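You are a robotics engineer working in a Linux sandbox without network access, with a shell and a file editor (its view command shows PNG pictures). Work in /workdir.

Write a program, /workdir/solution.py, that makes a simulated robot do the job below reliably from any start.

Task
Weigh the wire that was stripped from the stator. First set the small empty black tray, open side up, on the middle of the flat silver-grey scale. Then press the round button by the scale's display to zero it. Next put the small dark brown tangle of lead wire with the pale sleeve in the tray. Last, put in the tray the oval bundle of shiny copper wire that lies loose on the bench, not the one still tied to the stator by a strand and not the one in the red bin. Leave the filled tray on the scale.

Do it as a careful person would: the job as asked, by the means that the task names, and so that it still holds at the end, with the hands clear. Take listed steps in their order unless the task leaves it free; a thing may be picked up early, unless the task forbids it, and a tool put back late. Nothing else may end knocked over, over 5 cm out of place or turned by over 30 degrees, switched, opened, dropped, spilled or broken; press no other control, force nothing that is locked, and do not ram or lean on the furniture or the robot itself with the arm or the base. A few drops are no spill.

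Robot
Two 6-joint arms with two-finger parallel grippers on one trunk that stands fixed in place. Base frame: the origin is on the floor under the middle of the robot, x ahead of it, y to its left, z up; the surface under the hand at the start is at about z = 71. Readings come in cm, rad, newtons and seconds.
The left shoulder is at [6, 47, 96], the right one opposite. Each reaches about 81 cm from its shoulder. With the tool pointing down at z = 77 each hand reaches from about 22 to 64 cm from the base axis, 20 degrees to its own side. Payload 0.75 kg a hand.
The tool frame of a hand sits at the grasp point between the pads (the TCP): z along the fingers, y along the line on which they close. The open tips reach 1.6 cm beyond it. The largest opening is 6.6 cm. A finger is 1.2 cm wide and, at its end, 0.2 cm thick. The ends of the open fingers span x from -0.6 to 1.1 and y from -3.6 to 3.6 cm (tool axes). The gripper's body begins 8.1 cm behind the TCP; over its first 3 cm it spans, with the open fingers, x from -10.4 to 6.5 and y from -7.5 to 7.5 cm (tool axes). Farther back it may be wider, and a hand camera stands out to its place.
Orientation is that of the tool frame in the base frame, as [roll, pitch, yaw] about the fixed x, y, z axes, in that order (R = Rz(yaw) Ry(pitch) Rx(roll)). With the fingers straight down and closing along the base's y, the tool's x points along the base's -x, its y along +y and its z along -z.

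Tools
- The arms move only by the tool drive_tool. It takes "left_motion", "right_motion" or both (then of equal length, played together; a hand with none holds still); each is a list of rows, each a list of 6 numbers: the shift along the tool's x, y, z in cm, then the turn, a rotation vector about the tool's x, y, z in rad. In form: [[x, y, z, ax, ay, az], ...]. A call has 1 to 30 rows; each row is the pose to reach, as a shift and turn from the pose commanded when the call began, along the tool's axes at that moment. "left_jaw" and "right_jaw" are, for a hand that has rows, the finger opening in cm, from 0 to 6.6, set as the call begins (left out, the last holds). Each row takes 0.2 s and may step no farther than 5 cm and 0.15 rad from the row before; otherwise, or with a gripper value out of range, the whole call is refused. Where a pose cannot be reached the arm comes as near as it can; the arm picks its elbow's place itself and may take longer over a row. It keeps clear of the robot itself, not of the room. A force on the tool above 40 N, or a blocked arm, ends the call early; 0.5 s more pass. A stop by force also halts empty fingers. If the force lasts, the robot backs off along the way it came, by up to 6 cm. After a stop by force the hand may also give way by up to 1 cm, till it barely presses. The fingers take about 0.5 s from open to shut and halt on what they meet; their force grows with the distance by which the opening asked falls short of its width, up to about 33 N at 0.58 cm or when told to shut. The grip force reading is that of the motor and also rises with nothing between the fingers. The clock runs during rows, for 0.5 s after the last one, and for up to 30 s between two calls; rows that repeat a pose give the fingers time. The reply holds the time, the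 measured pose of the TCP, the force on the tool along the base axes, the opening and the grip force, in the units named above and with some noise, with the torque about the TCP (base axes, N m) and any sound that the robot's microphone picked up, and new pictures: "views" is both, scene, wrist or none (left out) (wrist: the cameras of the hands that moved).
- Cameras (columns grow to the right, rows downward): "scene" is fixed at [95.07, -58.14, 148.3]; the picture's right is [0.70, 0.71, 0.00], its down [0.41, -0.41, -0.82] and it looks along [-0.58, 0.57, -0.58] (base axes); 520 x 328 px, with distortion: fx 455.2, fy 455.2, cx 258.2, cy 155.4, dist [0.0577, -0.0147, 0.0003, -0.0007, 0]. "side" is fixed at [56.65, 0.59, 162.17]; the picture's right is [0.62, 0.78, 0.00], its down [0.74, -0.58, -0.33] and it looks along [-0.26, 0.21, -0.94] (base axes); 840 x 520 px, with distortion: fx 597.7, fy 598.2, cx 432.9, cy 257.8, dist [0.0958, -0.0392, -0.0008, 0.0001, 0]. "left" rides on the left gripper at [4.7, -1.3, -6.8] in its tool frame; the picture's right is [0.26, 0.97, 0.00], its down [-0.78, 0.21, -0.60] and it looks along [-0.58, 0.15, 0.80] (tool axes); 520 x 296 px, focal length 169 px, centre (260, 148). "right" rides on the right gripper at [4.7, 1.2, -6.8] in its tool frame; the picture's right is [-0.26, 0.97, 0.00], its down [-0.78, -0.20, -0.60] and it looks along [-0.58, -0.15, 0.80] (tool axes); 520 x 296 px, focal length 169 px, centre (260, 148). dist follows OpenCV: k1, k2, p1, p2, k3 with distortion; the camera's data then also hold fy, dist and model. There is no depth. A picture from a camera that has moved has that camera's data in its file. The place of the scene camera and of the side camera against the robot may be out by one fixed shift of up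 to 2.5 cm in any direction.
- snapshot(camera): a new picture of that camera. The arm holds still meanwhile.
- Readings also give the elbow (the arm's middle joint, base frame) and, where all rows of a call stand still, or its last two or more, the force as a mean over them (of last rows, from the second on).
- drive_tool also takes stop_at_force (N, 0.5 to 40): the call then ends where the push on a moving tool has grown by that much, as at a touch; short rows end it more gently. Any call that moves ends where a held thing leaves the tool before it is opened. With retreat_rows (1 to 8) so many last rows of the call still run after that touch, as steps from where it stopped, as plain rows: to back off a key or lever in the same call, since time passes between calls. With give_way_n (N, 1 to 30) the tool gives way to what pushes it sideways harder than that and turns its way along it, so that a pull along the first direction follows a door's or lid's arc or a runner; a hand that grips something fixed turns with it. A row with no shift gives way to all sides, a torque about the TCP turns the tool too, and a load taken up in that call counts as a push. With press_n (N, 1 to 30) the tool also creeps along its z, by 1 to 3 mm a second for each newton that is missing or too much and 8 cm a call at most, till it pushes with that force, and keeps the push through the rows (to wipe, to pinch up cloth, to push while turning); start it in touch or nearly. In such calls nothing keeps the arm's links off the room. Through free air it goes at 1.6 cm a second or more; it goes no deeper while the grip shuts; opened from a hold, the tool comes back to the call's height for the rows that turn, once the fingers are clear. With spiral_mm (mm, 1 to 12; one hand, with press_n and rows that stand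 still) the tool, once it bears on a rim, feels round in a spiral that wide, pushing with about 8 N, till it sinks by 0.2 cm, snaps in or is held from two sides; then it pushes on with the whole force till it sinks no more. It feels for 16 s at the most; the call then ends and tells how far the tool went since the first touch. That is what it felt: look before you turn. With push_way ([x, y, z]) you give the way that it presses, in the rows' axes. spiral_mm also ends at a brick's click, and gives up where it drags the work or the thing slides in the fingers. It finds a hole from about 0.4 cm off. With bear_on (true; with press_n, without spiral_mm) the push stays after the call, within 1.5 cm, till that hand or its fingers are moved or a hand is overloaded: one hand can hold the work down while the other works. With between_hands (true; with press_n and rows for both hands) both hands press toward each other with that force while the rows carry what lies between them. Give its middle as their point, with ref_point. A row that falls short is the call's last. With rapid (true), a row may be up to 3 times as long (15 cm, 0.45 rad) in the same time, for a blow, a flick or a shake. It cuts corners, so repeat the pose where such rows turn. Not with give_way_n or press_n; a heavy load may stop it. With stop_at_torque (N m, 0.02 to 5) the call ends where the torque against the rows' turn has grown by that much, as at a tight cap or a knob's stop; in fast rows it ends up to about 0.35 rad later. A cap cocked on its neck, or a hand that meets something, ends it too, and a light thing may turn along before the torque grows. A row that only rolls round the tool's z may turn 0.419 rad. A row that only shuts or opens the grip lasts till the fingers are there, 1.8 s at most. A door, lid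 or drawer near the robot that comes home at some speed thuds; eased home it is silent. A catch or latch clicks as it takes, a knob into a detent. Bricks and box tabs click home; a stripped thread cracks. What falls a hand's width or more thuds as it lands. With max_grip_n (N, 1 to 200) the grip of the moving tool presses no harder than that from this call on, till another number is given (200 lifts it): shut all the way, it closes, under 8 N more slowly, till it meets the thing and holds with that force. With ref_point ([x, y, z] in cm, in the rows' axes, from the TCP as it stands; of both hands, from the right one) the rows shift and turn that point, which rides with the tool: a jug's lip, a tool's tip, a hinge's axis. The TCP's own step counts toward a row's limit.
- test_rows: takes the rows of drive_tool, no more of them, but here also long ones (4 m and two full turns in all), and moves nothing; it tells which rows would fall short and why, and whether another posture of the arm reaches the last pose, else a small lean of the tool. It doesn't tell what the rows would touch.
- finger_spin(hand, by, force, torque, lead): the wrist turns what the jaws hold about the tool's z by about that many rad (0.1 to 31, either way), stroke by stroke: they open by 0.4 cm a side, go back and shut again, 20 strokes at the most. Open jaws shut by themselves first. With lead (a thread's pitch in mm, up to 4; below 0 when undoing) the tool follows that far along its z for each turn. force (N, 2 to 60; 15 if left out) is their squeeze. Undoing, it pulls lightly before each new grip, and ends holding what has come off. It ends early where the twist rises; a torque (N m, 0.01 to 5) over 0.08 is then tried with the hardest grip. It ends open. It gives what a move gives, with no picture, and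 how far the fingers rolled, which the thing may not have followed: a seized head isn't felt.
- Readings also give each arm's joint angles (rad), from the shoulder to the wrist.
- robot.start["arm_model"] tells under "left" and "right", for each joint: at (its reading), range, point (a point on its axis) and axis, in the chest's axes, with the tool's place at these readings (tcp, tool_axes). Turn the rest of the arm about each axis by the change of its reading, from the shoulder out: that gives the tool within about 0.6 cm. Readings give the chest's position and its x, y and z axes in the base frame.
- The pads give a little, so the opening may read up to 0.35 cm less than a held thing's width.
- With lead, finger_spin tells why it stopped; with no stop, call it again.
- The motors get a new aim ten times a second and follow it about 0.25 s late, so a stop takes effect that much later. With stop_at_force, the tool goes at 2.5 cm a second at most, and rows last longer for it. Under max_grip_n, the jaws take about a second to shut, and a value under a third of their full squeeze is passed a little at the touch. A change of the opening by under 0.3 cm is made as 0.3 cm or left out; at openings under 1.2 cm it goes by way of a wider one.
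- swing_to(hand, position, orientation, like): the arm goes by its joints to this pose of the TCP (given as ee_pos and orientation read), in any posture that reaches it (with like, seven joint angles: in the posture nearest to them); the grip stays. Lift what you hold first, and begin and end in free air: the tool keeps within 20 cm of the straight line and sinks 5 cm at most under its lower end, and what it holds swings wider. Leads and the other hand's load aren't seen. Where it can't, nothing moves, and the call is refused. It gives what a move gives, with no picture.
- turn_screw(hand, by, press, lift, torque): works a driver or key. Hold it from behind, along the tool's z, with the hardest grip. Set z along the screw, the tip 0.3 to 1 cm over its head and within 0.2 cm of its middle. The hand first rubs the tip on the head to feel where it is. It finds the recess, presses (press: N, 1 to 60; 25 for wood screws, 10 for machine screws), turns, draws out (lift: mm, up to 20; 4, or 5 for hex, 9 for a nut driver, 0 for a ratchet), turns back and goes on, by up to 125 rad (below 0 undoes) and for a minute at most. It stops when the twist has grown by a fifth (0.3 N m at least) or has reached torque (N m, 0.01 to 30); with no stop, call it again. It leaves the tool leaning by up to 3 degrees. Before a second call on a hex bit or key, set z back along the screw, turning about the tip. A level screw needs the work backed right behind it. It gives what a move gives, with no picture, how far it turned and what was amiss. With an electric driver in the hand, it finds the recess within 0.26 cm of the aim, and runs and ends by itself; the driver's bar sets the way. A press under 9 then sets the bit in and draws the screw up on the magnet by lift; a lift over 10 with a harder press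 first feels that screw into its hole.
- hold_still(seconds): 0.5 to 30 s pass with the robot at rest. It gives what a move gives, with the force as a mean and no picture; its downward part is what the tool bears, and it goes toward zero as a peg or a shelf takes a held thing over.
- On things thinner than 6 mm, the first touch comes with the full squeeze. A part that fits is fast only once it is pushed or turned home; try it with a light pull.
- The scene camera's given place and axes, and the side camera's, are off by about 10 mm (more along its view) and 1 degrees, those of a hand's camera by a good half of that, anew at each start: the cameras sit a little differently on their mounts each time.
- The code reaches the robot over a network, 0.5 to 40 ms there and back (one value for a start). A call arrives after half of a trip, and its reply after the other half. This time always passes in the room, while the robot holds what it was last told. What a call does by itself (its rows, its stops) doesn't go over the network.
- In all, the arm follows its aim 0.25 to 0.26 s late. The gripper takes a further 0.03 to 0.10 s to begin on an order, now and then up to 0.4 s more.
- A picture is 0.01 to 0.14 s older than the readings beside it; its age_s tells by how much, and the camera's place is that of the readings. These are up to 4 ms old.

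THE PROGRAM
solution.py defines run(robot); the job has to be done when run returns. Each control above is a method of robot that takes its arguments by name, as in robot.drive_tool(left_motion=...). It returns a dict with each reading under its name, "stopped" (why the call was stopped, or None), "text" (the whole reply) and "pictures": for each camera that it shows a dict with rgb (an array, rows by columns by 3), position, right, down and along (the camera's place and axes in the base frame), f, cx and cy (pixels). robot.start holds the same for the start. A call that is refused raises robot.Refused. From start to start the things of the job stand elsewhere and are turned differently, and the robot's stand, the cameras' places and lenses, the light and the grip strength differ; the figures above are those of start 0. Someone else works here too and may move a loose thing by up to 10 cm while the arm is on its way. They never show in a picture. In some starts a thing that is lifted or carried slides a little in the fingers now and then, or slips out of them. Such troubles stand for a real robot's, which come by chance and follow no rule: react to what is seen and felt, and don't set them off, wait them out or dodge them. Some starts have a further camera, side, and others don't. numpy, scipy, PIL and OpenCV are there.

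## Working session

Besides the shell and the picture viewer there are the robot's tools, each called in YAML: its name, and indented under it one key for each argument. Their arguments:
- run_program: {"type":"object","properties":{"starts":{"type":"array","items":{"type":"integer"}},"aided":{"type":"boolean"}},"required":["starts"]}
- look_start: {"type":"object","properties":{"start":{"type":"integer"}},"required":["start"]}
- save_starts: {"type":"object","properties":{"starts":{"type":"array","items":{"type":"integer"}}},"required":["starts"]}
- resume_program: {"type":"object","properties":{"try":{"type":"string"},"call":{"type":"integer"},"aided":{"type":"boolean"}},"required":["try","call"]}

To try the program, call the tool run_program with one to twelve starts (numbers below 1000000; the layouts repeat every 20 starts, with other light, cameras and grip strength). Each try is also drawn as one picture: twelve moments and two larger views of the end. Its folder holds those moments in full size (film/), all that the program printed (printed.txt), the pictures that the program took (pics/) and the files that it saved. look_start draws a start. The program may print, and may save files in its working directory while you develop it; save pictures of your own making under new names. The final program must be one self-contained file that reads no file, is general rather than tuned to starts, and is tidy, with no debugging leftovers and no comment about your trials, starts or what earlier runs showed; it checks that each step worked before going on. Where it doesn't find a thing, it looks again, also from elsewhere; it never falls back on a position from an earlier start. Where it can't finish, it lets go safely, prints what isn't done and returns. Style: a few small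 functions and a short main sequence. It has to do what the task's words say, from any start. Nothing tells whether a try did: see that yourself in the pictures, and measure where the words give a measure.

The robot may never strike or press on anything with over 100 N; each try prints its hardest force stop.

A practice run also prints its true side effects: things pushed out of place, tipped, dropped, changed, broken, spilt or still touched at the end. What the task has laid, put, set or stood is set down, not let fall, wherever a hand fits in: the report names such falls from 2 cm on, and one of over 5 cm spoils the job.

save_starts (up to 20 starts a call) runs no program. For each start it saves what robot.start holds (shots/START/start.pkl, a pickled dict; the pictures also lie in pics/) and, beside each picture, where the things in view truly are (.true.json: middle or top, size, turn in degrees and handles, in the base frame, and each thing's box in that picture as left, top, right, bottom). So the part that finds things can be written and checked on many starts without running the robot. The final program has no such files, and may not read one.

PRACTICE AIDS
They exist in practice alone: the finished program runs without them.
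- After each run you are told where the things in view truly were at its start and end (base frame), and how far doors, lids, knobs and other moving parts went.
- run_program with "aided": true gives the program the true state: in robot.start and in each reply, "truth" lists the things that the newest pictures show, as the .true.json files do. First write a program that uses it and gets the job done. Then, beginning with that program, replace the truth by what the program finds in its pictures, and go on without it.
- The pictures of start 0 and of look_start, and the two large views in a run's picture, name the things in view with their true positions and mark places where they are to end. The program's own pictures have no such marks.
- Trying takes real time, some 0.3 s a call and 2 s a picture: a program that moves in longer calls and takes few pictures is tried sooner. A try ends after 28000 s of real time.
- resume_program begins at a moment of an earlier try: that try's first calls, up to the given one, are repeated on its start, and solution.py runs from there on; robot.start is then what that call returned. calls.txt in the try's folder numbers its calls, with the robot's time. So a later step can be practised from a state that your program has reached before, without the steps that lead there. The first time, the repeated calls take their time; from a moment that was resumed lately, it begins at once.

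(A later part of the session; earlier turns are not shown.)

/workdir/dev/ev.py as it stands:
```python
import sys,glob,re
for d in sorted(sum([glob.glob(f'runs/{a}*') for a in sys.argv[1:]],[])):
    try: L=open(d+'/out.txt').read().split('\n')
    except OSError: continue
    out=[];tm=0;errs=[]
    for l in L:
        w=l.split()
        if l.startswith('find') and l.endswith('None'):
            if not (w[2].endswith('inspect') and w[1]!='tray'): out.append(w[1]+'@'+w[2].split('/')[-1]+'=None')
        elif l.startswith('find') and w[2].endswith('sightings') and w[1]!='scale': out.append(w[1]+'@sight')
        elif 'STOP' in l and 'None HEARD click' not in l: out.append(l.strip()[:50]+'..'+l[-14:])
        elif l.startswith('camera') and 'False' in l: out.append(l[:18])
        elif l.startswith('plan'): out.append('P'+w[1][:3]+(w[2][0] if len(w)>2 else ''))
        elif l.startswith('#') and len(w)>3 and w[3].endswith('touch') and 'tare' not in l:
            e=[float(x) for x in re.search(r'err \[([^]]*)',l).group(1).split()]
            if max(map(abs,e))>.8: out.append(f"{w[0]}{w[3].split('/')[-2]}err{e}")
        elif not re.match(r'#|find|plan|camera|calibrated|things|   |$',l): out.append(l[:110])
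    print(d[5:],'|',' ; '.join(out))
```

run_program:
  starts: [435,456,477,498,519,520,541,562,586,607]
  aided: true

```text
start 435: the program ran to its end; ended at 138 s after 75 calls; force stops 0; side effects: none; picture: runs/013_start435/film.png
truly, at the start (base frame, cm): small tray middle [36.7, -16.0, 72.5], turned -101.0 degrees; scrap scale pan top [47.8, 8.0, 72.8], turned -90.0 degrees; scrap scale tare button middle [37.4, 2.5, 72.9], slid to -0.0 (shut 0.0, open 0.2); lead wire tangle middle [50.3, 37.6, 72.2], turned -92.0 degrees; finished copper bundle middle [51.0, 25.0, 73.3], turned 0.0 degrees; plain winding frame middle [30.0, 28.1, 79.1], turned -53.0 degrees; nearly stripped stator middle [33.3, 30.6, 79.1], turned -53.0 degrees; terminal winding frame middle [36.6, 33.1, 79.2], turned -53.0 degrees; copper wire middle [35.7, 24.3, 77.1]; scrap scale middle [46.0, 8.0, 71.9], turned -90.0 degrees; copper wire ball middle [22.1, 18.7, 72.8], turned -62.0 degrees; spring clip middle [61.3, -14.2, 72.6], turned -60.0 degrees; copper lead snip middle [22.1, -31.8, 71.2], turned 0.0 degrees; long bolt middle [31.6, -36.2, 71.4], turned 132.0 degrees; broken plastic piece middle [64.4, 23.8, 72.8], turned -80.0 degrees; plywood board middle [67.6, 7.3, 71.6], turned -89.0 degrees
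truly, at the end (base frame, cm): small tray middle [47.9, 8.3, 74.3], turned -90.0 degrees; scrap scale pan top [47.8, 8.0, 72.8], turned -90.0 degrees; scrap scale tare button middle [37.4, 2.5, 72.9], slid to -0.0 (shut 0.0, open 0.2); lead wire tangle middle [44.6, 4.3, 74.4], turned -132.0 degrees; finished copper bundle middle [47.5, 10.4, 75.5], turned -45.0 degrees; terminal winding frame middle [36.6, 33.1, 79.2], turned -53.0 degrees; nearly stripped stator middle [33.3, 30.6, 79.1], turned -53.0 degrees; plain winding frame middle [30.0, 28.1, 79.1], turned -53.0 degrees; long bolt middle [31.6, -36.2, 71.4], turned 132.0 degrees; copper wire middle [35.7, 24.3, 77.1]; copper lead snip middle [25.1, -39.9, 71.2], turned -70.0 degrees; copper lead snip middle [22.1, -31.8, 71.2], turned 0.0 degrees; pliers handle middle [56.8, -51.2, 72.1], turned to 0.0 degrees (shut 0.0, open 32.0); copper wire ball middle [22.1, 18.7, 72.8], turned -62.0 degrees; combination pliers middle [61.5, -52.2, 72.0], turned -138.0 degrees; copper bin middle [32.0, -75.5, 75.2], turned -90.0 degrees
truly, parts that move: scrap scale tare button slides from 0 (shut) to 2 (open) mm: -0 at the start, -0 to 2 on the way, -0 at the end; pliers handle turns from 0 (shut) to 32 (open) degrees: 0 at the start, 0 to 0 on the way, 0 at the end
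Done.

start 456: the program ran to its end; ended at 160 s after 90 calls; force stops 0; side effects: none; picture: runs/013_start456/film.png
truly, at the start (base frame, cm): small tray middle [31.7, -19.2, 72.5], turned 112.0 degrees; scrap scale pan top [42.8, 3.0, 72.8], turned -90.0 degrees; scrap scale tare button middle [32.4, -2.5, 72.9], slid to -0.0 (shut 0.0, open 0.2); lead wire tangle middle [45.4, 27.5, 72.2], turned 103.0 degrees; finished copper bundle middle [46.0, 20.0, 73.3], turned 0.0 degrees; terminal winding frame middle [31.6, 28.1, 79.2], turned -53.0 degrees; copper wire middle [30.7, 19.3, 77.1]; nearly stripped stator middle [28.3, 25.6, 79.1], turned -53.0 degrees; plain winding frame middle [25.0, 23.1, 79.1], turned -53.0 degrees; scrap scale middle [41.0, 3.0, 71.9], turned -90.0 degrees; copper wire ball middle [17.1, 13.7, 72.8], turned -62.0 degrees; broken plastic piece middle [59.4, 18.8, 72.8], turned -80.0 degrees; broken plastic piece middle [62.6, 9.6, 72.8], turned 50.0 degrees; spring clip middle [56.3, -19.2, 72.6], turned -60.0 degrees; broken plastic piece middle [66.4, 21.1, 72.7], turned 110.0 degrees; plywood board middle [62.6, 2.3, 71.6], turned -89.0 degrees
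truly, at the end (base frame, cm): small tray middle [42.4, 2.8, 74.3], turned 91.0 degrees; scrap scale pan top [42.8, 3.0, 72.8], turned -90.0 degrees; scrap scale tare button middle [32.4, -2.5, 72.9], slid to -0.0 (shut 0.0, open 0.2); lead wire tangle middle [40.1, -0.9, 74.4], turned 59.0 degrees; finished copper bundle middle [42.2, 5.0, 75.5], turned -42.0 degrees; terminal winding frame middle [31.6, 28.1, 79.2], turned -53.0 degrees; nearly stripped stator middle [28.3, 25.6, 79.1], turned -53.0 degrees; plain winding frame middle [25.0, 23.1, 79.1], turned -53.0 degrees; long bolt middle [26.6, -41.2, 71.4], turned 132.0 degrees; copper lead snip middle [20.1, -44.9, 71.2], turned -70.0 degrees; copper wire middle [30.7, 19.3, 77.1]; copper lead snip middle [17.1, -36.8, 71.2], turned 0.0 degrees; pliers handle middle [51.8, -56.2, 72.1], turned to 0.0 degrees (shut 0.0, open 32.0); combination pliers middle [56.5, -57.2, 72.0], turned -138.0 degrees
truly, parts that move: scrap scale tare button slides from 0 (shut) to 2 (open) mm: -0 at the start, -0 to 2 on the way, -0 at the end; pliers handle turns from 0 (shut) to 32 (open) degrees: 0 at the start, 0 to 0 on the way, 0 at the end
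Done.

start 477: the program ran to its end; ended at 156 s after 76 calls; force stops 0; side effects: none; picture: runs/013_start477/film.png
truly, at the start (base frame, cm): small tray middle [37.9, -23.6, 72.5], turned -110.0 degrees; scrap scale pan top [42.8, 3.0, 72.8], turned -90.0 degrees; scrap scale tare button middle [32.4, -2.5, 72.9], slid to -0.0 (shut 0.0, open 0.2); lead wire tangle middle [43.6, 34.9, 72.2], turned -67.0 degrees; finished copper bundle middle [46.0, 20.0, 73.3], turned 0.0 degrees; copper wire middle [30.7, 19.3, 77.1]; plain winding frame middle [25.0, 23.1, 79.1], turned -53.0 degrees; nearly stripped stator middle [28.3, 25.6, 79.1], turned -53.0 degrees; terminal winding frame middle [31.6, 28.1, 79.2], turned -53.0 degrees; scrap scale middle [41.0, 3.0, 71.9], turned -90.0 degrees; copper wire ball middle [17.1, 13.7, 72.8], turned -62.0 degrees; broken plastic piece middle [59.4, 18.8, 72.8], turned -80.0 degrees; spring clip middle [56.3, -19.2, 72.6], turned -60.0 degrees; broken plastic piece middle [62.6, 9.6, 72.8], turned 50.0 degrees; long bolt middle [26.6, -41.2, 71.4], turned 132.0 degrees; plywood board middle [62.6, 2.3, 71.6], turned -89.0 degrees
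truly, at the end (base frame, cm): small tray middle [44.4, 1.4, 74.3], turned -91.0 degrees; scrap scale pan top [42.8, 3.0, 72.8], turned -90.0 degrees; scrap scale tare button middle [32.4, -2.5, 72.9], slid to -0.0 (shut 0.0, open 0.2); lead wire tangle middle [48.6, 6.1, 74.4], turned 63.0 degrees; finished copper bundle middle [46.7, -0.6, 75.5], turned 92.0 degrees; terminal winding frame middle [31.6, 28.1, 79.2], turned -53.0 degrees; nearly stripped stator middle [28.3, 25.6, 79.1], turned -53.0 degrees; plain winding frame middle [25.0, 23.1, 79.1], turned -53.0 degrees; long bolt middle [26.6, -41.2, 71.4], turned 132.0 degrees; copper lead snip middle [20.1, -44.9, 71.2], turned -70.0 degrees; copper wire middle [30.7, 19.3, 77.1]; copper lead snip middle [17.1, -36.8, 71.2], turned 0.0 degrees; pliers handle middle [51.8, -56.2, 72.1], turned to 0.0 degrees (shut 0.0, open 32.0); combination pliers middle [56.5, -57.2, 72.0], turned -138.0 degrees
truly, parts that move: scrap scale tare button slides from 0 (shut) to 2 (open) mm: -0 at the start, -0 to 2 on the way, -0 at the end; pliers handle turns from 0 (shut) to 32 (open) degrees: 0 at the start, 0 to 0 on the way, 0 at the end
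Trouble with 'put the bundle in the tray': the bundle isn't seen at its place
Done.

start 498: the program ran to its end; ended at 144 s after 75 calls; force stops 0; side effects: none; picture: runs/013_start498/film.png
truly, at the start (base frame, cm): small tray middle [35.2, -23.4, 72.5], turned -104.0 degrees; scrap scale pan top [42.8, 3.0, 72.8], turned -90.0 degrees; scrap scale tare button middle [32.4, -2.5, 72.9], slid to -0.0 (shut 0.0, open 0.2); lead wire tangle middle [45.2, 27.5, 72.2], turned 134.0 degrees; finished copper bundle middle [46.0, 20.0, 73.3], turned 0.0 degrees; plain winding frame middle [25.0, 23.1, 79.1], turned -53.0 degrees; nearly stripped stator middle [28.3, 25.6, 79.1], turned -53.0 degrees; terminal winding frame middle [31.6, 28.1, 79.2], turned -53.0 degrees; copper wire middle [30.7, 19.4, 77.1]; scrap scale middle [41.0, 3.0, 71.9], turned -90.0 degrees; copper wire ball middle [17.1, 13.7, 72.8], turned -62.0 degrees; spring clip middle [56.3, -19.2, 72.6], turned -60.0 degrees; copper lead snip middle [17.1, -36.8, 71.2], turned 0.0 degrees; long bolt middle [26.6, -41.2, 71.4], turned 132.0 degrees; broken plastic piece middle [59.4, 18.8, 72.8], turned -80.0 degrees; copper lead snip middle [20.1, -44.9, 71.2], turned -70.0 degrees
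truly, at the end (base frame, cm): small tray middle [42.4, 3.4, 74.3], turned -92.0 degrees; scrap scale pan top [42.8, 3.0, 72.8], turned -90.0 degrees; scrap scale tare button middle [32.4, -2.5, 72.9], slid to -0.0 (shut 0.0, open 0.2); lead wire tangle middle [40.5, 6.7, 74.4], turned -2.0 degrees; finished copper bundle middle [41.5, 1.5, 75.5], turned 45.0 degrees; terminal winding frame middle [31.6, 28.1, 79.2], turned -53.0 degrees; nearly stripped stator middle [28.3, 25.6, 79.1], turned -53.0 degrees; plain winding frame middle [25.0, 23.1, 79.1], turned -53.0 degrees; long bolt middle [26.6, -41.2, 71.4], turned 132.0 degrees; copper lead snip middle [20.1, -44.9, 71.2], turned -70.0 degrees; copper wire middle [30.7, 19.4, 77.1]; copper lead snip middle [17.1, -36.8, 71.2], turned 0.0 degrees; pliers handle middle [51.9, -56.2, 72.1], turned to 0.0 degrees (shut 0.0, open 32.0); combination pliers middle [56.5, -57.2, 72.0], turned -138.0 degrees
truly, parts that move: scrap scale tare button slides from 0 (shut) to 2 (open) mm: -0 at the start, -0 to 2 on the way, -0 at the end; pliers handle turns from 0 (shut) to 32 (open) degrees: 0 at the start, 0 to 0 on the way, 0 at the end
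Done.

start 519: the program ran to its end; ended at 161 s after 77 calls; force stops 0; side effects: none; picture: runs/013_start519/film.png
truly, at the start (base frame, cm): small tray middle [30.6, -21.8, 72.5], turned -164.0 degrees; scrap scale pan top [42.8, 3.0, 72.8], turned -90.0 degrees; scrap scale tare button middle [32.4, -2.5, 72.9], slid to -0.0 (shut 0.0, open 0.2); lead wire tangle middle [40.8, 41.1, 72.2], turned -88.0 degrees; finished copper bundle middle [45.2, 19.7, 73.3], turned -71.0 degrees; terminal winding frame middle [31.6, 28.1, 79.2], turned -53.0 degrees; nearly stripped stator middle [28.3, 25.6, 79.1], turned -53.0 degrees; copper wire middle [30.7, 19.3, 77.1]; plain winding frame middle [25.0, 23.1, 79.1], turned -53.0 degrees; scrap scale middle [41.0, 3.0, 71.9], turned -90.0 degrees; spring clip middle [56.3, -19.2, 72.6], turned -60.0 degrees; plywood board middle [62.6, 2.3, 71.6], turned -89.0 degrees; copper wire ball middle [17.1, 13.7, 72.8], turned -62.0 degrees; broken plastic piece middle [59.4, 18.8, 72.8], turned -80.0 degrees; broken plastic piece middle [62.6, 9.6, 72.8], turned 50.0 degrees; broken plastic piece middle [70.3, 3.4, 72.9], turned -150.0 degrees
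truly, at the end (base frame, cm): small tray middle [44.4, 3.5, 74.3], turned 88.0 degrees; scrap scale pan top [42.8, 3.0, 72.8], turned -90.0 degrees; scrap scale tare button middle [32.4, -2.5, 72.9], slid to -0.0 (shut 0.0, open 0.2); lead wire tangle middle [49.0, 7.4, 74.4], turned -77.0 degrees; finished copper bundle middle [45.7, 2.2, 75.5], turned 97.0 degrees; terminal winding frame middle [31.6, 28.1, 79.2], turned -53.0 degrees; nearly stripped stator middle [28.3, 25.6, 79.1], turned -53.0 degrees; long bolt middle [26.6, -41.2, 71.4], turned 132.0 degrees; plain winding frame middle [25.0, 23.1, 79.1], turned -53.0 degrees; copper lead snip middle [20.1, -44.9, 71.2], turned -70.0 degrees; copper wire middle [30.7, 19.3, 77.1]; copper lead snip middle [17.1, -36.8, 71.2], turned 0.0 degrees; pliers handle middle [51.8, -56.2, 72.1], turned to 0.0 degrees (shut 0.0, open 32.0); combination pliers middle [56.5, -57.2, 72.0], turned -138.0 degrees
truly, parts that move: scrap scale tare button slides from 0 (shut) to 2 (open) mm: -0 at the start, -0 to 2 on the way, -0 at the end; pliers handle turns from 0 (shut) to 32 (open) degrees: 0 at the start, 0 to 0 on the way, 0 at the end
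Done.

start 520: the program ran to its end; ended at 135 s after 74 calls; force stops 0; side effects: none; picture: runs/013_start520/film.png
truly, at the start (base frame, cm): small tray middle [32.6, -7.5, 72.5], turned -128.0 degrees; scrap scale pan top [42.8, 13.0, 72.8], turned -90.0 degrees; scrap scale tare button middle [32.4, 7.5, 72.9], slid to -0.0 (shut 0.0, open 0.2); lead wire tangle middle [41.7, 43.8, 72.2], turned -45.0 degrees; finished copper bundle middle [46.6, 33.1, 73.3], turned -91.0 degrees; terminal winding frame middle [31.6, 38.1, 79.2], turned -53.0 degrees; nearly stripped stator middle [28.3, 35.6, 79.1], turned -53.0 degrees; plain winding frame middle [25.0, 33.1, 79.1], turned -53.0 degrees; scrap scale middle [41.0, 13.0, 71.9], turned -90.0 degrees; copper wire middle [30.7, 29.3, 77.1]; copper wire ball middle [17.1, 23.7, 72.8], turned -62.0 degrees; spring clip middle [56.3, -9.2, 72.6], turned -60.0 degrees; copper lead snip middle [17.1, -26.8, 71.2], turned 0.0 degrees; broken plastic piece middle [59.4, 28.8, 72.8], turned -80.0 degrees; long bolt middle [26.6, -31.2, 71.4], turned 132.0 degrees; broken plastic piece middle [67.2, 41.6, 72.6], turned -70.0 degrees
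truly, at the end (base frame, cm): small tray middle [43.1, 13.0, 74.3], turned -180.0 degrees; scrap scale pan top [42.8, 13.0, 72.8], turned -90.0 degrees; scrap scale tare button middle [32.4, 7.5, 72.9], slid to -0.0 (shut 0.0, open 0.2); lead wire tangle middle [39.4, 16.1, 74.4], turned -94.0 degrees; finished copper bundle middle [42.5, 11.7, 75.5], turned 2.0 degrees; terminal winding frame middle [31.6, 38.1, 79.2], turned -53.0 degrees; nearly stripped stator middle [28.3, 35.6, 79.1], turned -53.0 degrees; plain winding frame middle [25.0, 33.1, 79.1], turned -53.0 degrees; copper wire middle [30.7, 29.3, 77.1]; long bolt middle [26.6, -31.2, 71.4], turned 132.0 degrees; copper lead snip middle [20.1, -34.9, 71.2], turned -70.0 degrees; pliers handle middle [51.8, -46.2, 72.1], turned to 0.0 degrees (shut 0.0, open 32.0); combination pliers middle [56.5, -47.2, 72.0], turned -138.0 degrees; copper bin middle [27.0, -70.5, 75.2], turned -90.0 degrees; finished copper bundle middle [25.0, -71.0, 73.7], turned -105.0 degrees; copper lead snip middle [17.1, -26.8, 71.2], turned 0.0 degrees
truly, parts that move: scrap scale tare button slides from 0 (shut) to 2 (open) mm: -0 at the start, -0 to 2 on the way, -0 at the end; pliers handle turns from 0 (shut) to 32 (open) degrees: 0 at the start, 0 to 0 on the way, 0 at the end
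Done.

start 541: the program ran to its end; ended at 195 s after 91 calls; force stops 1, the hardest at 40 N; side effects: none; picture: runs/013_start541/film.png
truly, at the start (base frame, cm): small tray middle [41.1, -13.6, 72.5], turned 169.0 degrees; scrap scale pan top [47.8, 8.0, 72.8], turned -90.0 degrees; scrap scale tare button middle [37.4, 2.5, 72.9], slid to -0.0 (shut 0.0, open 0.2); lead wire tangle middle [51.9, 50.2, 72.2], turned -46.0 degrees; finished copper bundle middle [51.0, 24.1, 73.3], turned -91.0 degrees; terminal winding frame middle [36.6, 33.1, 79.2], turned -53.0 degrees; nearly stripped stator middle [33.3, 30.6, 79.1], turned -53.0 degrees; plain winding frame middle [30.0, 28.1, 79.1], turned -53.0 degrees; copper wire middle [35.7, 24.4, 77.1]; scrap scale middle [46.0, 8.0, 71.9], turned -90.0 degrees; broken plastic piece middle [64.4, 23.8, 72.8], turned -80.0 degrees; broken plastic piece middle [72.2, 36.6, 72.6], turned -70.0 degrees; broken plastic piece middle [71.4, 26.1, 72.7], turned 110.0 degrees; spring clip middle [61.3, -14.2, 72.6], turned -60.0 degrees; copper wire ball middle [22.1, 18.7, 72.8], turned -62.0 degrees; copper lead snip middle [22.1, -31.8, 71.2], turned 0.0 degrees
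truly, at the end (base frame, cm): small tray middle [48.0, 7.9, 74.3], turned -90.0 degrees; scrap scale pan top [47.8, 8.0, 72.8], turned -90.0 degrees; scrap scale tare button middle [37.4, 2.5, 72.9], slid to -0.0 (shut 0.0, open 0.2); lead wire tangle middle [45.1, 11.4, 74.4], turned -45.0 degrees; finished copper bundle middle [49.9, 8.0, 75.5], turned 89.0 degrees; terminal winding frame middle [36.6, 33.1, 79.2], turned -53.0 degrees; nearly stripped stator middle [33.3, 30.6, 79.1], turned -53.0 degrees; plain winding frame middle [30.0, 28.1, 79.1], turned -53.0 degrees; long bolt middle [31.6, -36.2, 71.4], turned 132.0 degrees; copper wire middle [35.7, 24.4, 77.1]; pliers handle middle [56.9, -51.2, 72.1], turned to 0.0 degrees (shut 0.0, open 32.0); copper wire ball middle [22.1, 18.7, 72.8], turned -62.0 degrees; combination pliers middle [61.5, -52.2, 72.0], turned -138.0 degrees; copper bin middle [32.0, -75.5, 75.2], turned -90.0 degrees; finished copper bundle middle [30.0, -76.0, 73.7], turned -105.0 degrees
truly, parts that move: scrap scale tare button slides from 0 (shut) to 2 (open) mm: -0 at the start, -0 to 2 on the way, -0 at the end; pliers handle turns from 0 (shut) to 32 (open) degrees: 0 at the start, 0 to 0 on the way, 0 at the end
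Trouble with 'put the bundle in the tray': stopped in row 30 (left hand): the force on the tool passed its limit at 40 N (the readings are from after the stop); the commanded pose is now the measured one
Done.

start 562: the program ran to its end; ended at 149 s after 78 calls; force stops 2, the hardest at 40 N; side effects: none; picture: runs/013_start562/film.png
truly, at the start (base frame, cm): small tray middle [37.5, -20.6, 72.5], turned -167.0 degrees; scrap scale pan top [42.8, 3.0, 72.8], turned -90.0 degrees; scrap scale tare button middle [32.4, -2.5, 72.9], slid to -0.0 (shut 0.0, open 0.2); lead wire tangle middle [45.0, 41.4, 72.2], turned 34.0 degrees; finished copper bundle middle [42.6, 22.7, 73.3], turned 100.0 degrees; terminal winding frame middle [31.6, 28.1, 79.2], turned -53.0 degrees; copper wire middle [30.7, 19.3, 77.1]; nearly stripped stator middle [28.3, 25.6, 79.1], turned -53.0 degrees; plain winding frame middle [25.0, 23.1, 79.1], turned -53.0 degrees; scrap scale middle [41.0, 3.0, 71.9], turned -90.0 degrees; copper wire ball middle [17.1, 13.7, 72.8], turned -62.0 degrees; broken plastic piece middle [59.4, 18.8, 72.8], turned -80.0 degrees; broken plastic piece middle [62.6, 9.6, 72.8], turned 50.0 degrees; broken plastic piece middle [66.4, 21.1, 72.7], turned 110.0 degrees; spring clip middle [56.3, -19.2, 72.6], turned -60.0 degrees; plywood board middle [62.6, 2.3, 71.6], turned -89.0 degrees
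truly, at the end (base frame, cm): small tray middle [42.9, 3.3, 74.3], turned 89.0 degrees; scrap scale pan top [42.8, 3.0, 72.8], turned -90.0 degrees; scrap scale tare button middle [32.4, -2.5, 72.9], slid to -0.0 (shut 0.0, open 0.2); lead wire tangle middle [40.1, 6.8, 74.4], turned -47.0 degrees; finished copper bundle middle [42.3, 0.7, 75.5], turned 176.0 degrees; terminal winding frame middle [31.6, 28.1, 79.2], turned -53.0 degrees; nearly stripped stator middle [28.3, 25.6, 79.1], turned -53.0 degrees; long bolt middle [26.6, -41.2, 71.4], turned 132.0 degrees; plain winding frame middle [25.0, 23.1, 79.1], turned -53.0 degrees; copper lead snip middle [20.1, -44.9, 71.2], turned -70.0 degrees; copper wire middle [30.7, 19.3, 77.1]; copper lead snip middle [17.1, -36.8, 71.2], turned 0.0 degrees; pliers handle middle [51.8, -56.2, 72.1], turned to 0.0 degrees (shut 0.0, open 32.0); combination pliers middle [56.5, -57.2, 72.0], turned -138.0 degrees
truly, parts that move: scrap scale tare button slides from 0 (shut) to 2 (open) mm: -0 at the start, -0 to 2 on the way, -0 at the end; pliers handle turns from 0 (shut) to 32 (open) degrees: 0 at the start, 0 to 0 on the way, 0 at the end
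Trouble with 'set the tray on the scale': stopped in row 28 (right hand): the force on the tool passed its limit at 40 N (the readings are from after the stop); the commanded pose is now the measured one
Trouble with 'set the tray on the scale': stopped in row 4 (right hand): the force on the tool passed its limit at 40 N (the readings are from after the stop); the commanded pose is now the measured one
Done.

start 586: the program ran to its end; ended at 138 s after 74 calls; force stops 0; side effects: none; picture: runs/013_start586/film.png
truly, at the start (base frame, cm): small tray middle [37.6, -10.2, 72.5], turned 109.0 degrees; scrap scale pan top [42.8, 13.0, 72.8], turned -90.0 degrees; scrap scale tare button middle [32.4, 7.5, 72.9], slid to -0.0 (shut 0.0, open 0.2); lead wire tangle middle [45.1, 43.3, 72.2], turned 35.0 degrees; finished copper bundle middle [44.3, 28.6, 73.3], turned 119.0 degrees; terminal winding frame middle [31.6, 38.1, 79.2], turned -53.0 degrees; nearly stripped stator middle [28.3, 35.6, 79.1], turned -53.0 degrees; plain winding frame middle [25.0, 33.1, 79.1], turned -53.0 degrees; copper wire middle [30.7, 29.4, 77.1]; scrap scale middle [41.0, 13.0, 71.9], turned -90.0 degrees; copper wire ball middle [17.1, 23.7, 72.8], turned -62.0 degrees; broken plastic piece middle [59.4, 28.8, 72.8], turned -80.0 degrees; copper lead snip middle [17.1, -26.8, 71.2], turned 0.0 degrees; spring clip middle [56.3, -9.2, 72.6], turned -60.0 degrees; long bolt middle [26.6, -31.2, 71.4], turned 132.0 degrees; broken plastic piece middle [62.6, 19.6, 72.8], turned 50.0 degrees
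truly, at the end (base frame, cm): small tray middle [44.4, 13.3, 74.3], turned 91.0 degrees; scrap scale pan top [42.8, 13.0, 72.8], turned -90.0 degrees; scrap scale tare button middle [32.4, 7.5, 72.9], slid to -0.0 (shut 0.0, open 0.2); lead wire tangle middle [41.2, 10.2, 74.4], turned 46.0 degrees; finished copper bundle middle [45.7, 14.7, 75.5], turned 92.0 degrees; terminal winding frame middle [31.6, 38.1, 79.2], turned -53.0 degrees; nearly stripped stator middle [28.3, 35.6, 79.1], turned -53.0 degrees; plain winding frame middle [25.0, 33.1, 79.1], turned -53.0 degrees; copper wire middle [30.7, 29.4, 77.1]; long bolt middle [26.6, -31.2, 71.4], turned 132.0 degrees; copper lead snip middle [20.1, -34.9, 71.2], turned -70.0 degrees; pliers handle middle [51.9, -46.2, 72.1], turned to 0.0 degrees (shut 0.0, open 32.0); combination pliers middle [56.5, -47.2, 72.0], turned -138.0 degrees; copper bin middle [27.0, -70.5, 75.2], turned -90.0 degrees; copper lead snip middle [17.1, -26.8, 71.2], turned 0.0 degrees; finished copper bundle middle [25.0, -71.0, 73.7], turned -105.0 degrees
truly, parts that move: scrap scale tare button slides from 0 (shut) to 2 (open) mm: -0 at the start, -0 to 2 on the way, -0 at the end; pliers handle turns from 0 (shut) to 32 (open) degrees: 0 at the start, 0 to 0 on the way, 0 at the end
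Done.

start 607: the program ran to its end; ended at 146 s after 76 calls; force stops 0; side effects: none; picture: runs/013_start607/film.png
truly, at the start (base frame, cm): small tray middle [31.1, -17.2, 72.5], turned 82.0 degrees; scrap scale pan top [42.8, 3.0, 72.8], turned -90.0 degrees; scrap scale tare button middle [32.4, -2.5, 72.9], slid to -0.0 (shut 0.0, open 0.2); lead wire tangle middle [45.6, 33.5, 72.2], turned 126.0 degrees; finished copper bundle middle [46.0, 20.0, 73.3], turned 0.0 degrees; terminal winding frame middle [31.6, 28.1, 79.2], turned -53.0 degrees; nearly stripped stator middle [28.3, 25.6, 79.1], turned -53.0 degrees; copper wire middle [30.7, 19.3, 77.1]; plain winding frame middle [25.0, 23.1, 79.1], turned -53.0 degrees; scrap scale middle [41.0, 3.0, 71.9], turned -90.0 degrees; copper wire ball middle [17.1, 13.7, 72.8], turned -62.0 degrees; broken plastic piece middle [59.4, 18.8, 72.8], turned -80.0 degrees; spring clip middle [56.3, -19.2, 72.6], turned -60.0 degrees; broken plastic piece middle [62.6, 9.6, 72.8], turned 50.0 degrees; broken plastic piece middle [66.4, 21.1, 72.7], turned 110.0 degrees; plywood board middle [62.6, 2.3, 71.6], turned -89.0 degrees
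truly, at the end (base frame, cm): small tray middle [42.9, 3.0, 74.3], turned 91.0 degrees; scrap scale pan top [42.8, 3.0, 72.8], turned -90.0 degrees; scrap scale tare button middle [32.4, -2.5, 72.9], slid to -0.0 (shut 0.0, open 0.2); lead wire tangle middle [46.8, -1.7, 74.4], turned -43.0 degrees; finished copper bundle middle [43.3, 4.7, 75.5], turned -45.0 degrees; terminal winding frame middle [31.6, 28.1, 79.2], turned -53.0 degrees; nearly stripped stator middle [28.3, 25.6, 79.1], turned -53.0 degrees; long bolt middle [26.6, -41.2, 71.4], turned 132.0 degrees; plain winding frame middle [25.0, 23.1, 79.1], turned -53.0 degrees; copper wire middle [30.7, 19.3, 77.1]; pliers handle middle [51.8, -56.2, 72.1], turned to 0.0 degrees (shut 0.0, open 32.0); combination pliers middle [56.5, -57.2, 72.0], turned -138.0 degrees
truly, parts that move: scrap scale tare button slides from 0 (shut) to 2 (open) mm: -0 at the start, -0 to 2 on the way, -0 at the end; pliers handle turns from 0 (shut) to 32 (open) degrees: 0 at the start, 0 to 0 on the way, 0 at the end
Done.
```

```bash
cd /workdir; ls dev runs | head -100; python dev/ev.py 013 | head -150
```

```text
dev:
a1.py
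a2.py
a3.py
a4.py
a5.py
a6.py
a7.py
a8.py
all1.py
b1.py
base.py
cache.pkl
cache.py
d1.py
d2.py
d3.py
drift.py
dry.py
dry2.py
ds.py
e1.py
e2.py
e3.py
ev.py
f1.py
f2.py
f3.py
f4.py
g1.py
g2.py
geo.py
h1.py
k1.py
kin.py
logm.py
lv.py
m0.png
m1.png
m2.png
m3.png
mk.sh
mont.py
old_p1.txt
old_p2.txt
old_p3.txt
ov.py
p1_vision.py
p2_motion.py
p3_task.py
pick.py
s1.py
s2.py
s3.py
s4.py
s5.py
summ.py
sv.pkl
t1.py
t2.py
t3.py
t4.py
t5.py
t_common.py
v.png
v1.png
wrap.py

runs:
002_start1
003_start1
003_start2
003_start25
004_start22
004_start43
004_start67
004_start90
007_start7
008_start1
008_start2
008_start6
008_start7
009_start201
009_start223
009_start244
009_start265
009_start288
009_start309
009_start330
009_start351
010_start201
011_start223
011_start244
011_start265
011_start288
011_start309
011_start330
011_start351
011_start372
011_start393
013_start435 | Ptrar ; #29set_downerr[0.1, 0.13, 0.83] ; Ptanl ; Pbunl ; Done.
013_start456 | Ptrar ; Ptanl ; tangle@approach=None ; tangle@sight ; Ptanl ; tangle@approach=None ; tangle@sight ; Ptanl ; tangle@approach=None ; tangle@sight ; Ptanl ; tangle@approach=None ; tangle@sight ; Ptanl ; Pbunl ; Done.
013_start477 | Ptrar ; Ptanl ; #54set_downerr[0.8, -0.93, 3.4] ; Pbunl ; #69set_downerr[0.16, -0.33, 1.01] ; Trouble with 'put the bundle in the tray': the bundle isn't seen at its place ; Pbunl ; Done.
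013_start498 | Ptrar ; Ptanl ; #55set_downerr[0.26, -0.43, 0.95] ; Pbunl ; Done.
013_start519 | tangle@survey=None ; bundle@survey=None ; Ptrar ; #29set_downerr[0.25, 0.59, 1.39] ; Ptanl ; Pbunl ; Done.
013_start520 | tangle@survey=None ; Ptral ; Ptanl ; Pbunl ; Done.
013_start541 | Ptrar ; Ptanl ; Pbunl ; bundle@approach=None ; bundle@sight ; Pbunl ; #70 STOP stopped in row 30 (left hand): the force ..one HEARD None ; Trouble with 'put the bundle in the tray': stopped in row 30 (left hand): the force on the tool passed its lim ; Pbunl ; Done.
013_start562 | Ptrar ; #31 STOP stopped in row 28 (right hand): the force..one HEARD None ; Trouble with 'set the tray on the scale': stopped in row 28 (right hand): the force on the tool passed its lim ; Ptrar ; #32 STOP stopped in row 4 (right hand): the force ..one HEARD None ; Trouble with 'set the tray on the scale': stopped in row 4 (right hand): the force on the tool passed its limi ; Ptrar ; Ptanl ; Pbunl ; Done.
013_start586 | Ptral ; #24carryerr[0.18, -0.23, 0.93] ; #29set_downerr[0.45, -0.45, 1.26] ; Ptanl ; Pbunl ; Done.
013_start607 | Ptrar ; Ptanl ; Pbunl ; #71set_downerr[0.47, -0.32, 0.96] ; Done.
```

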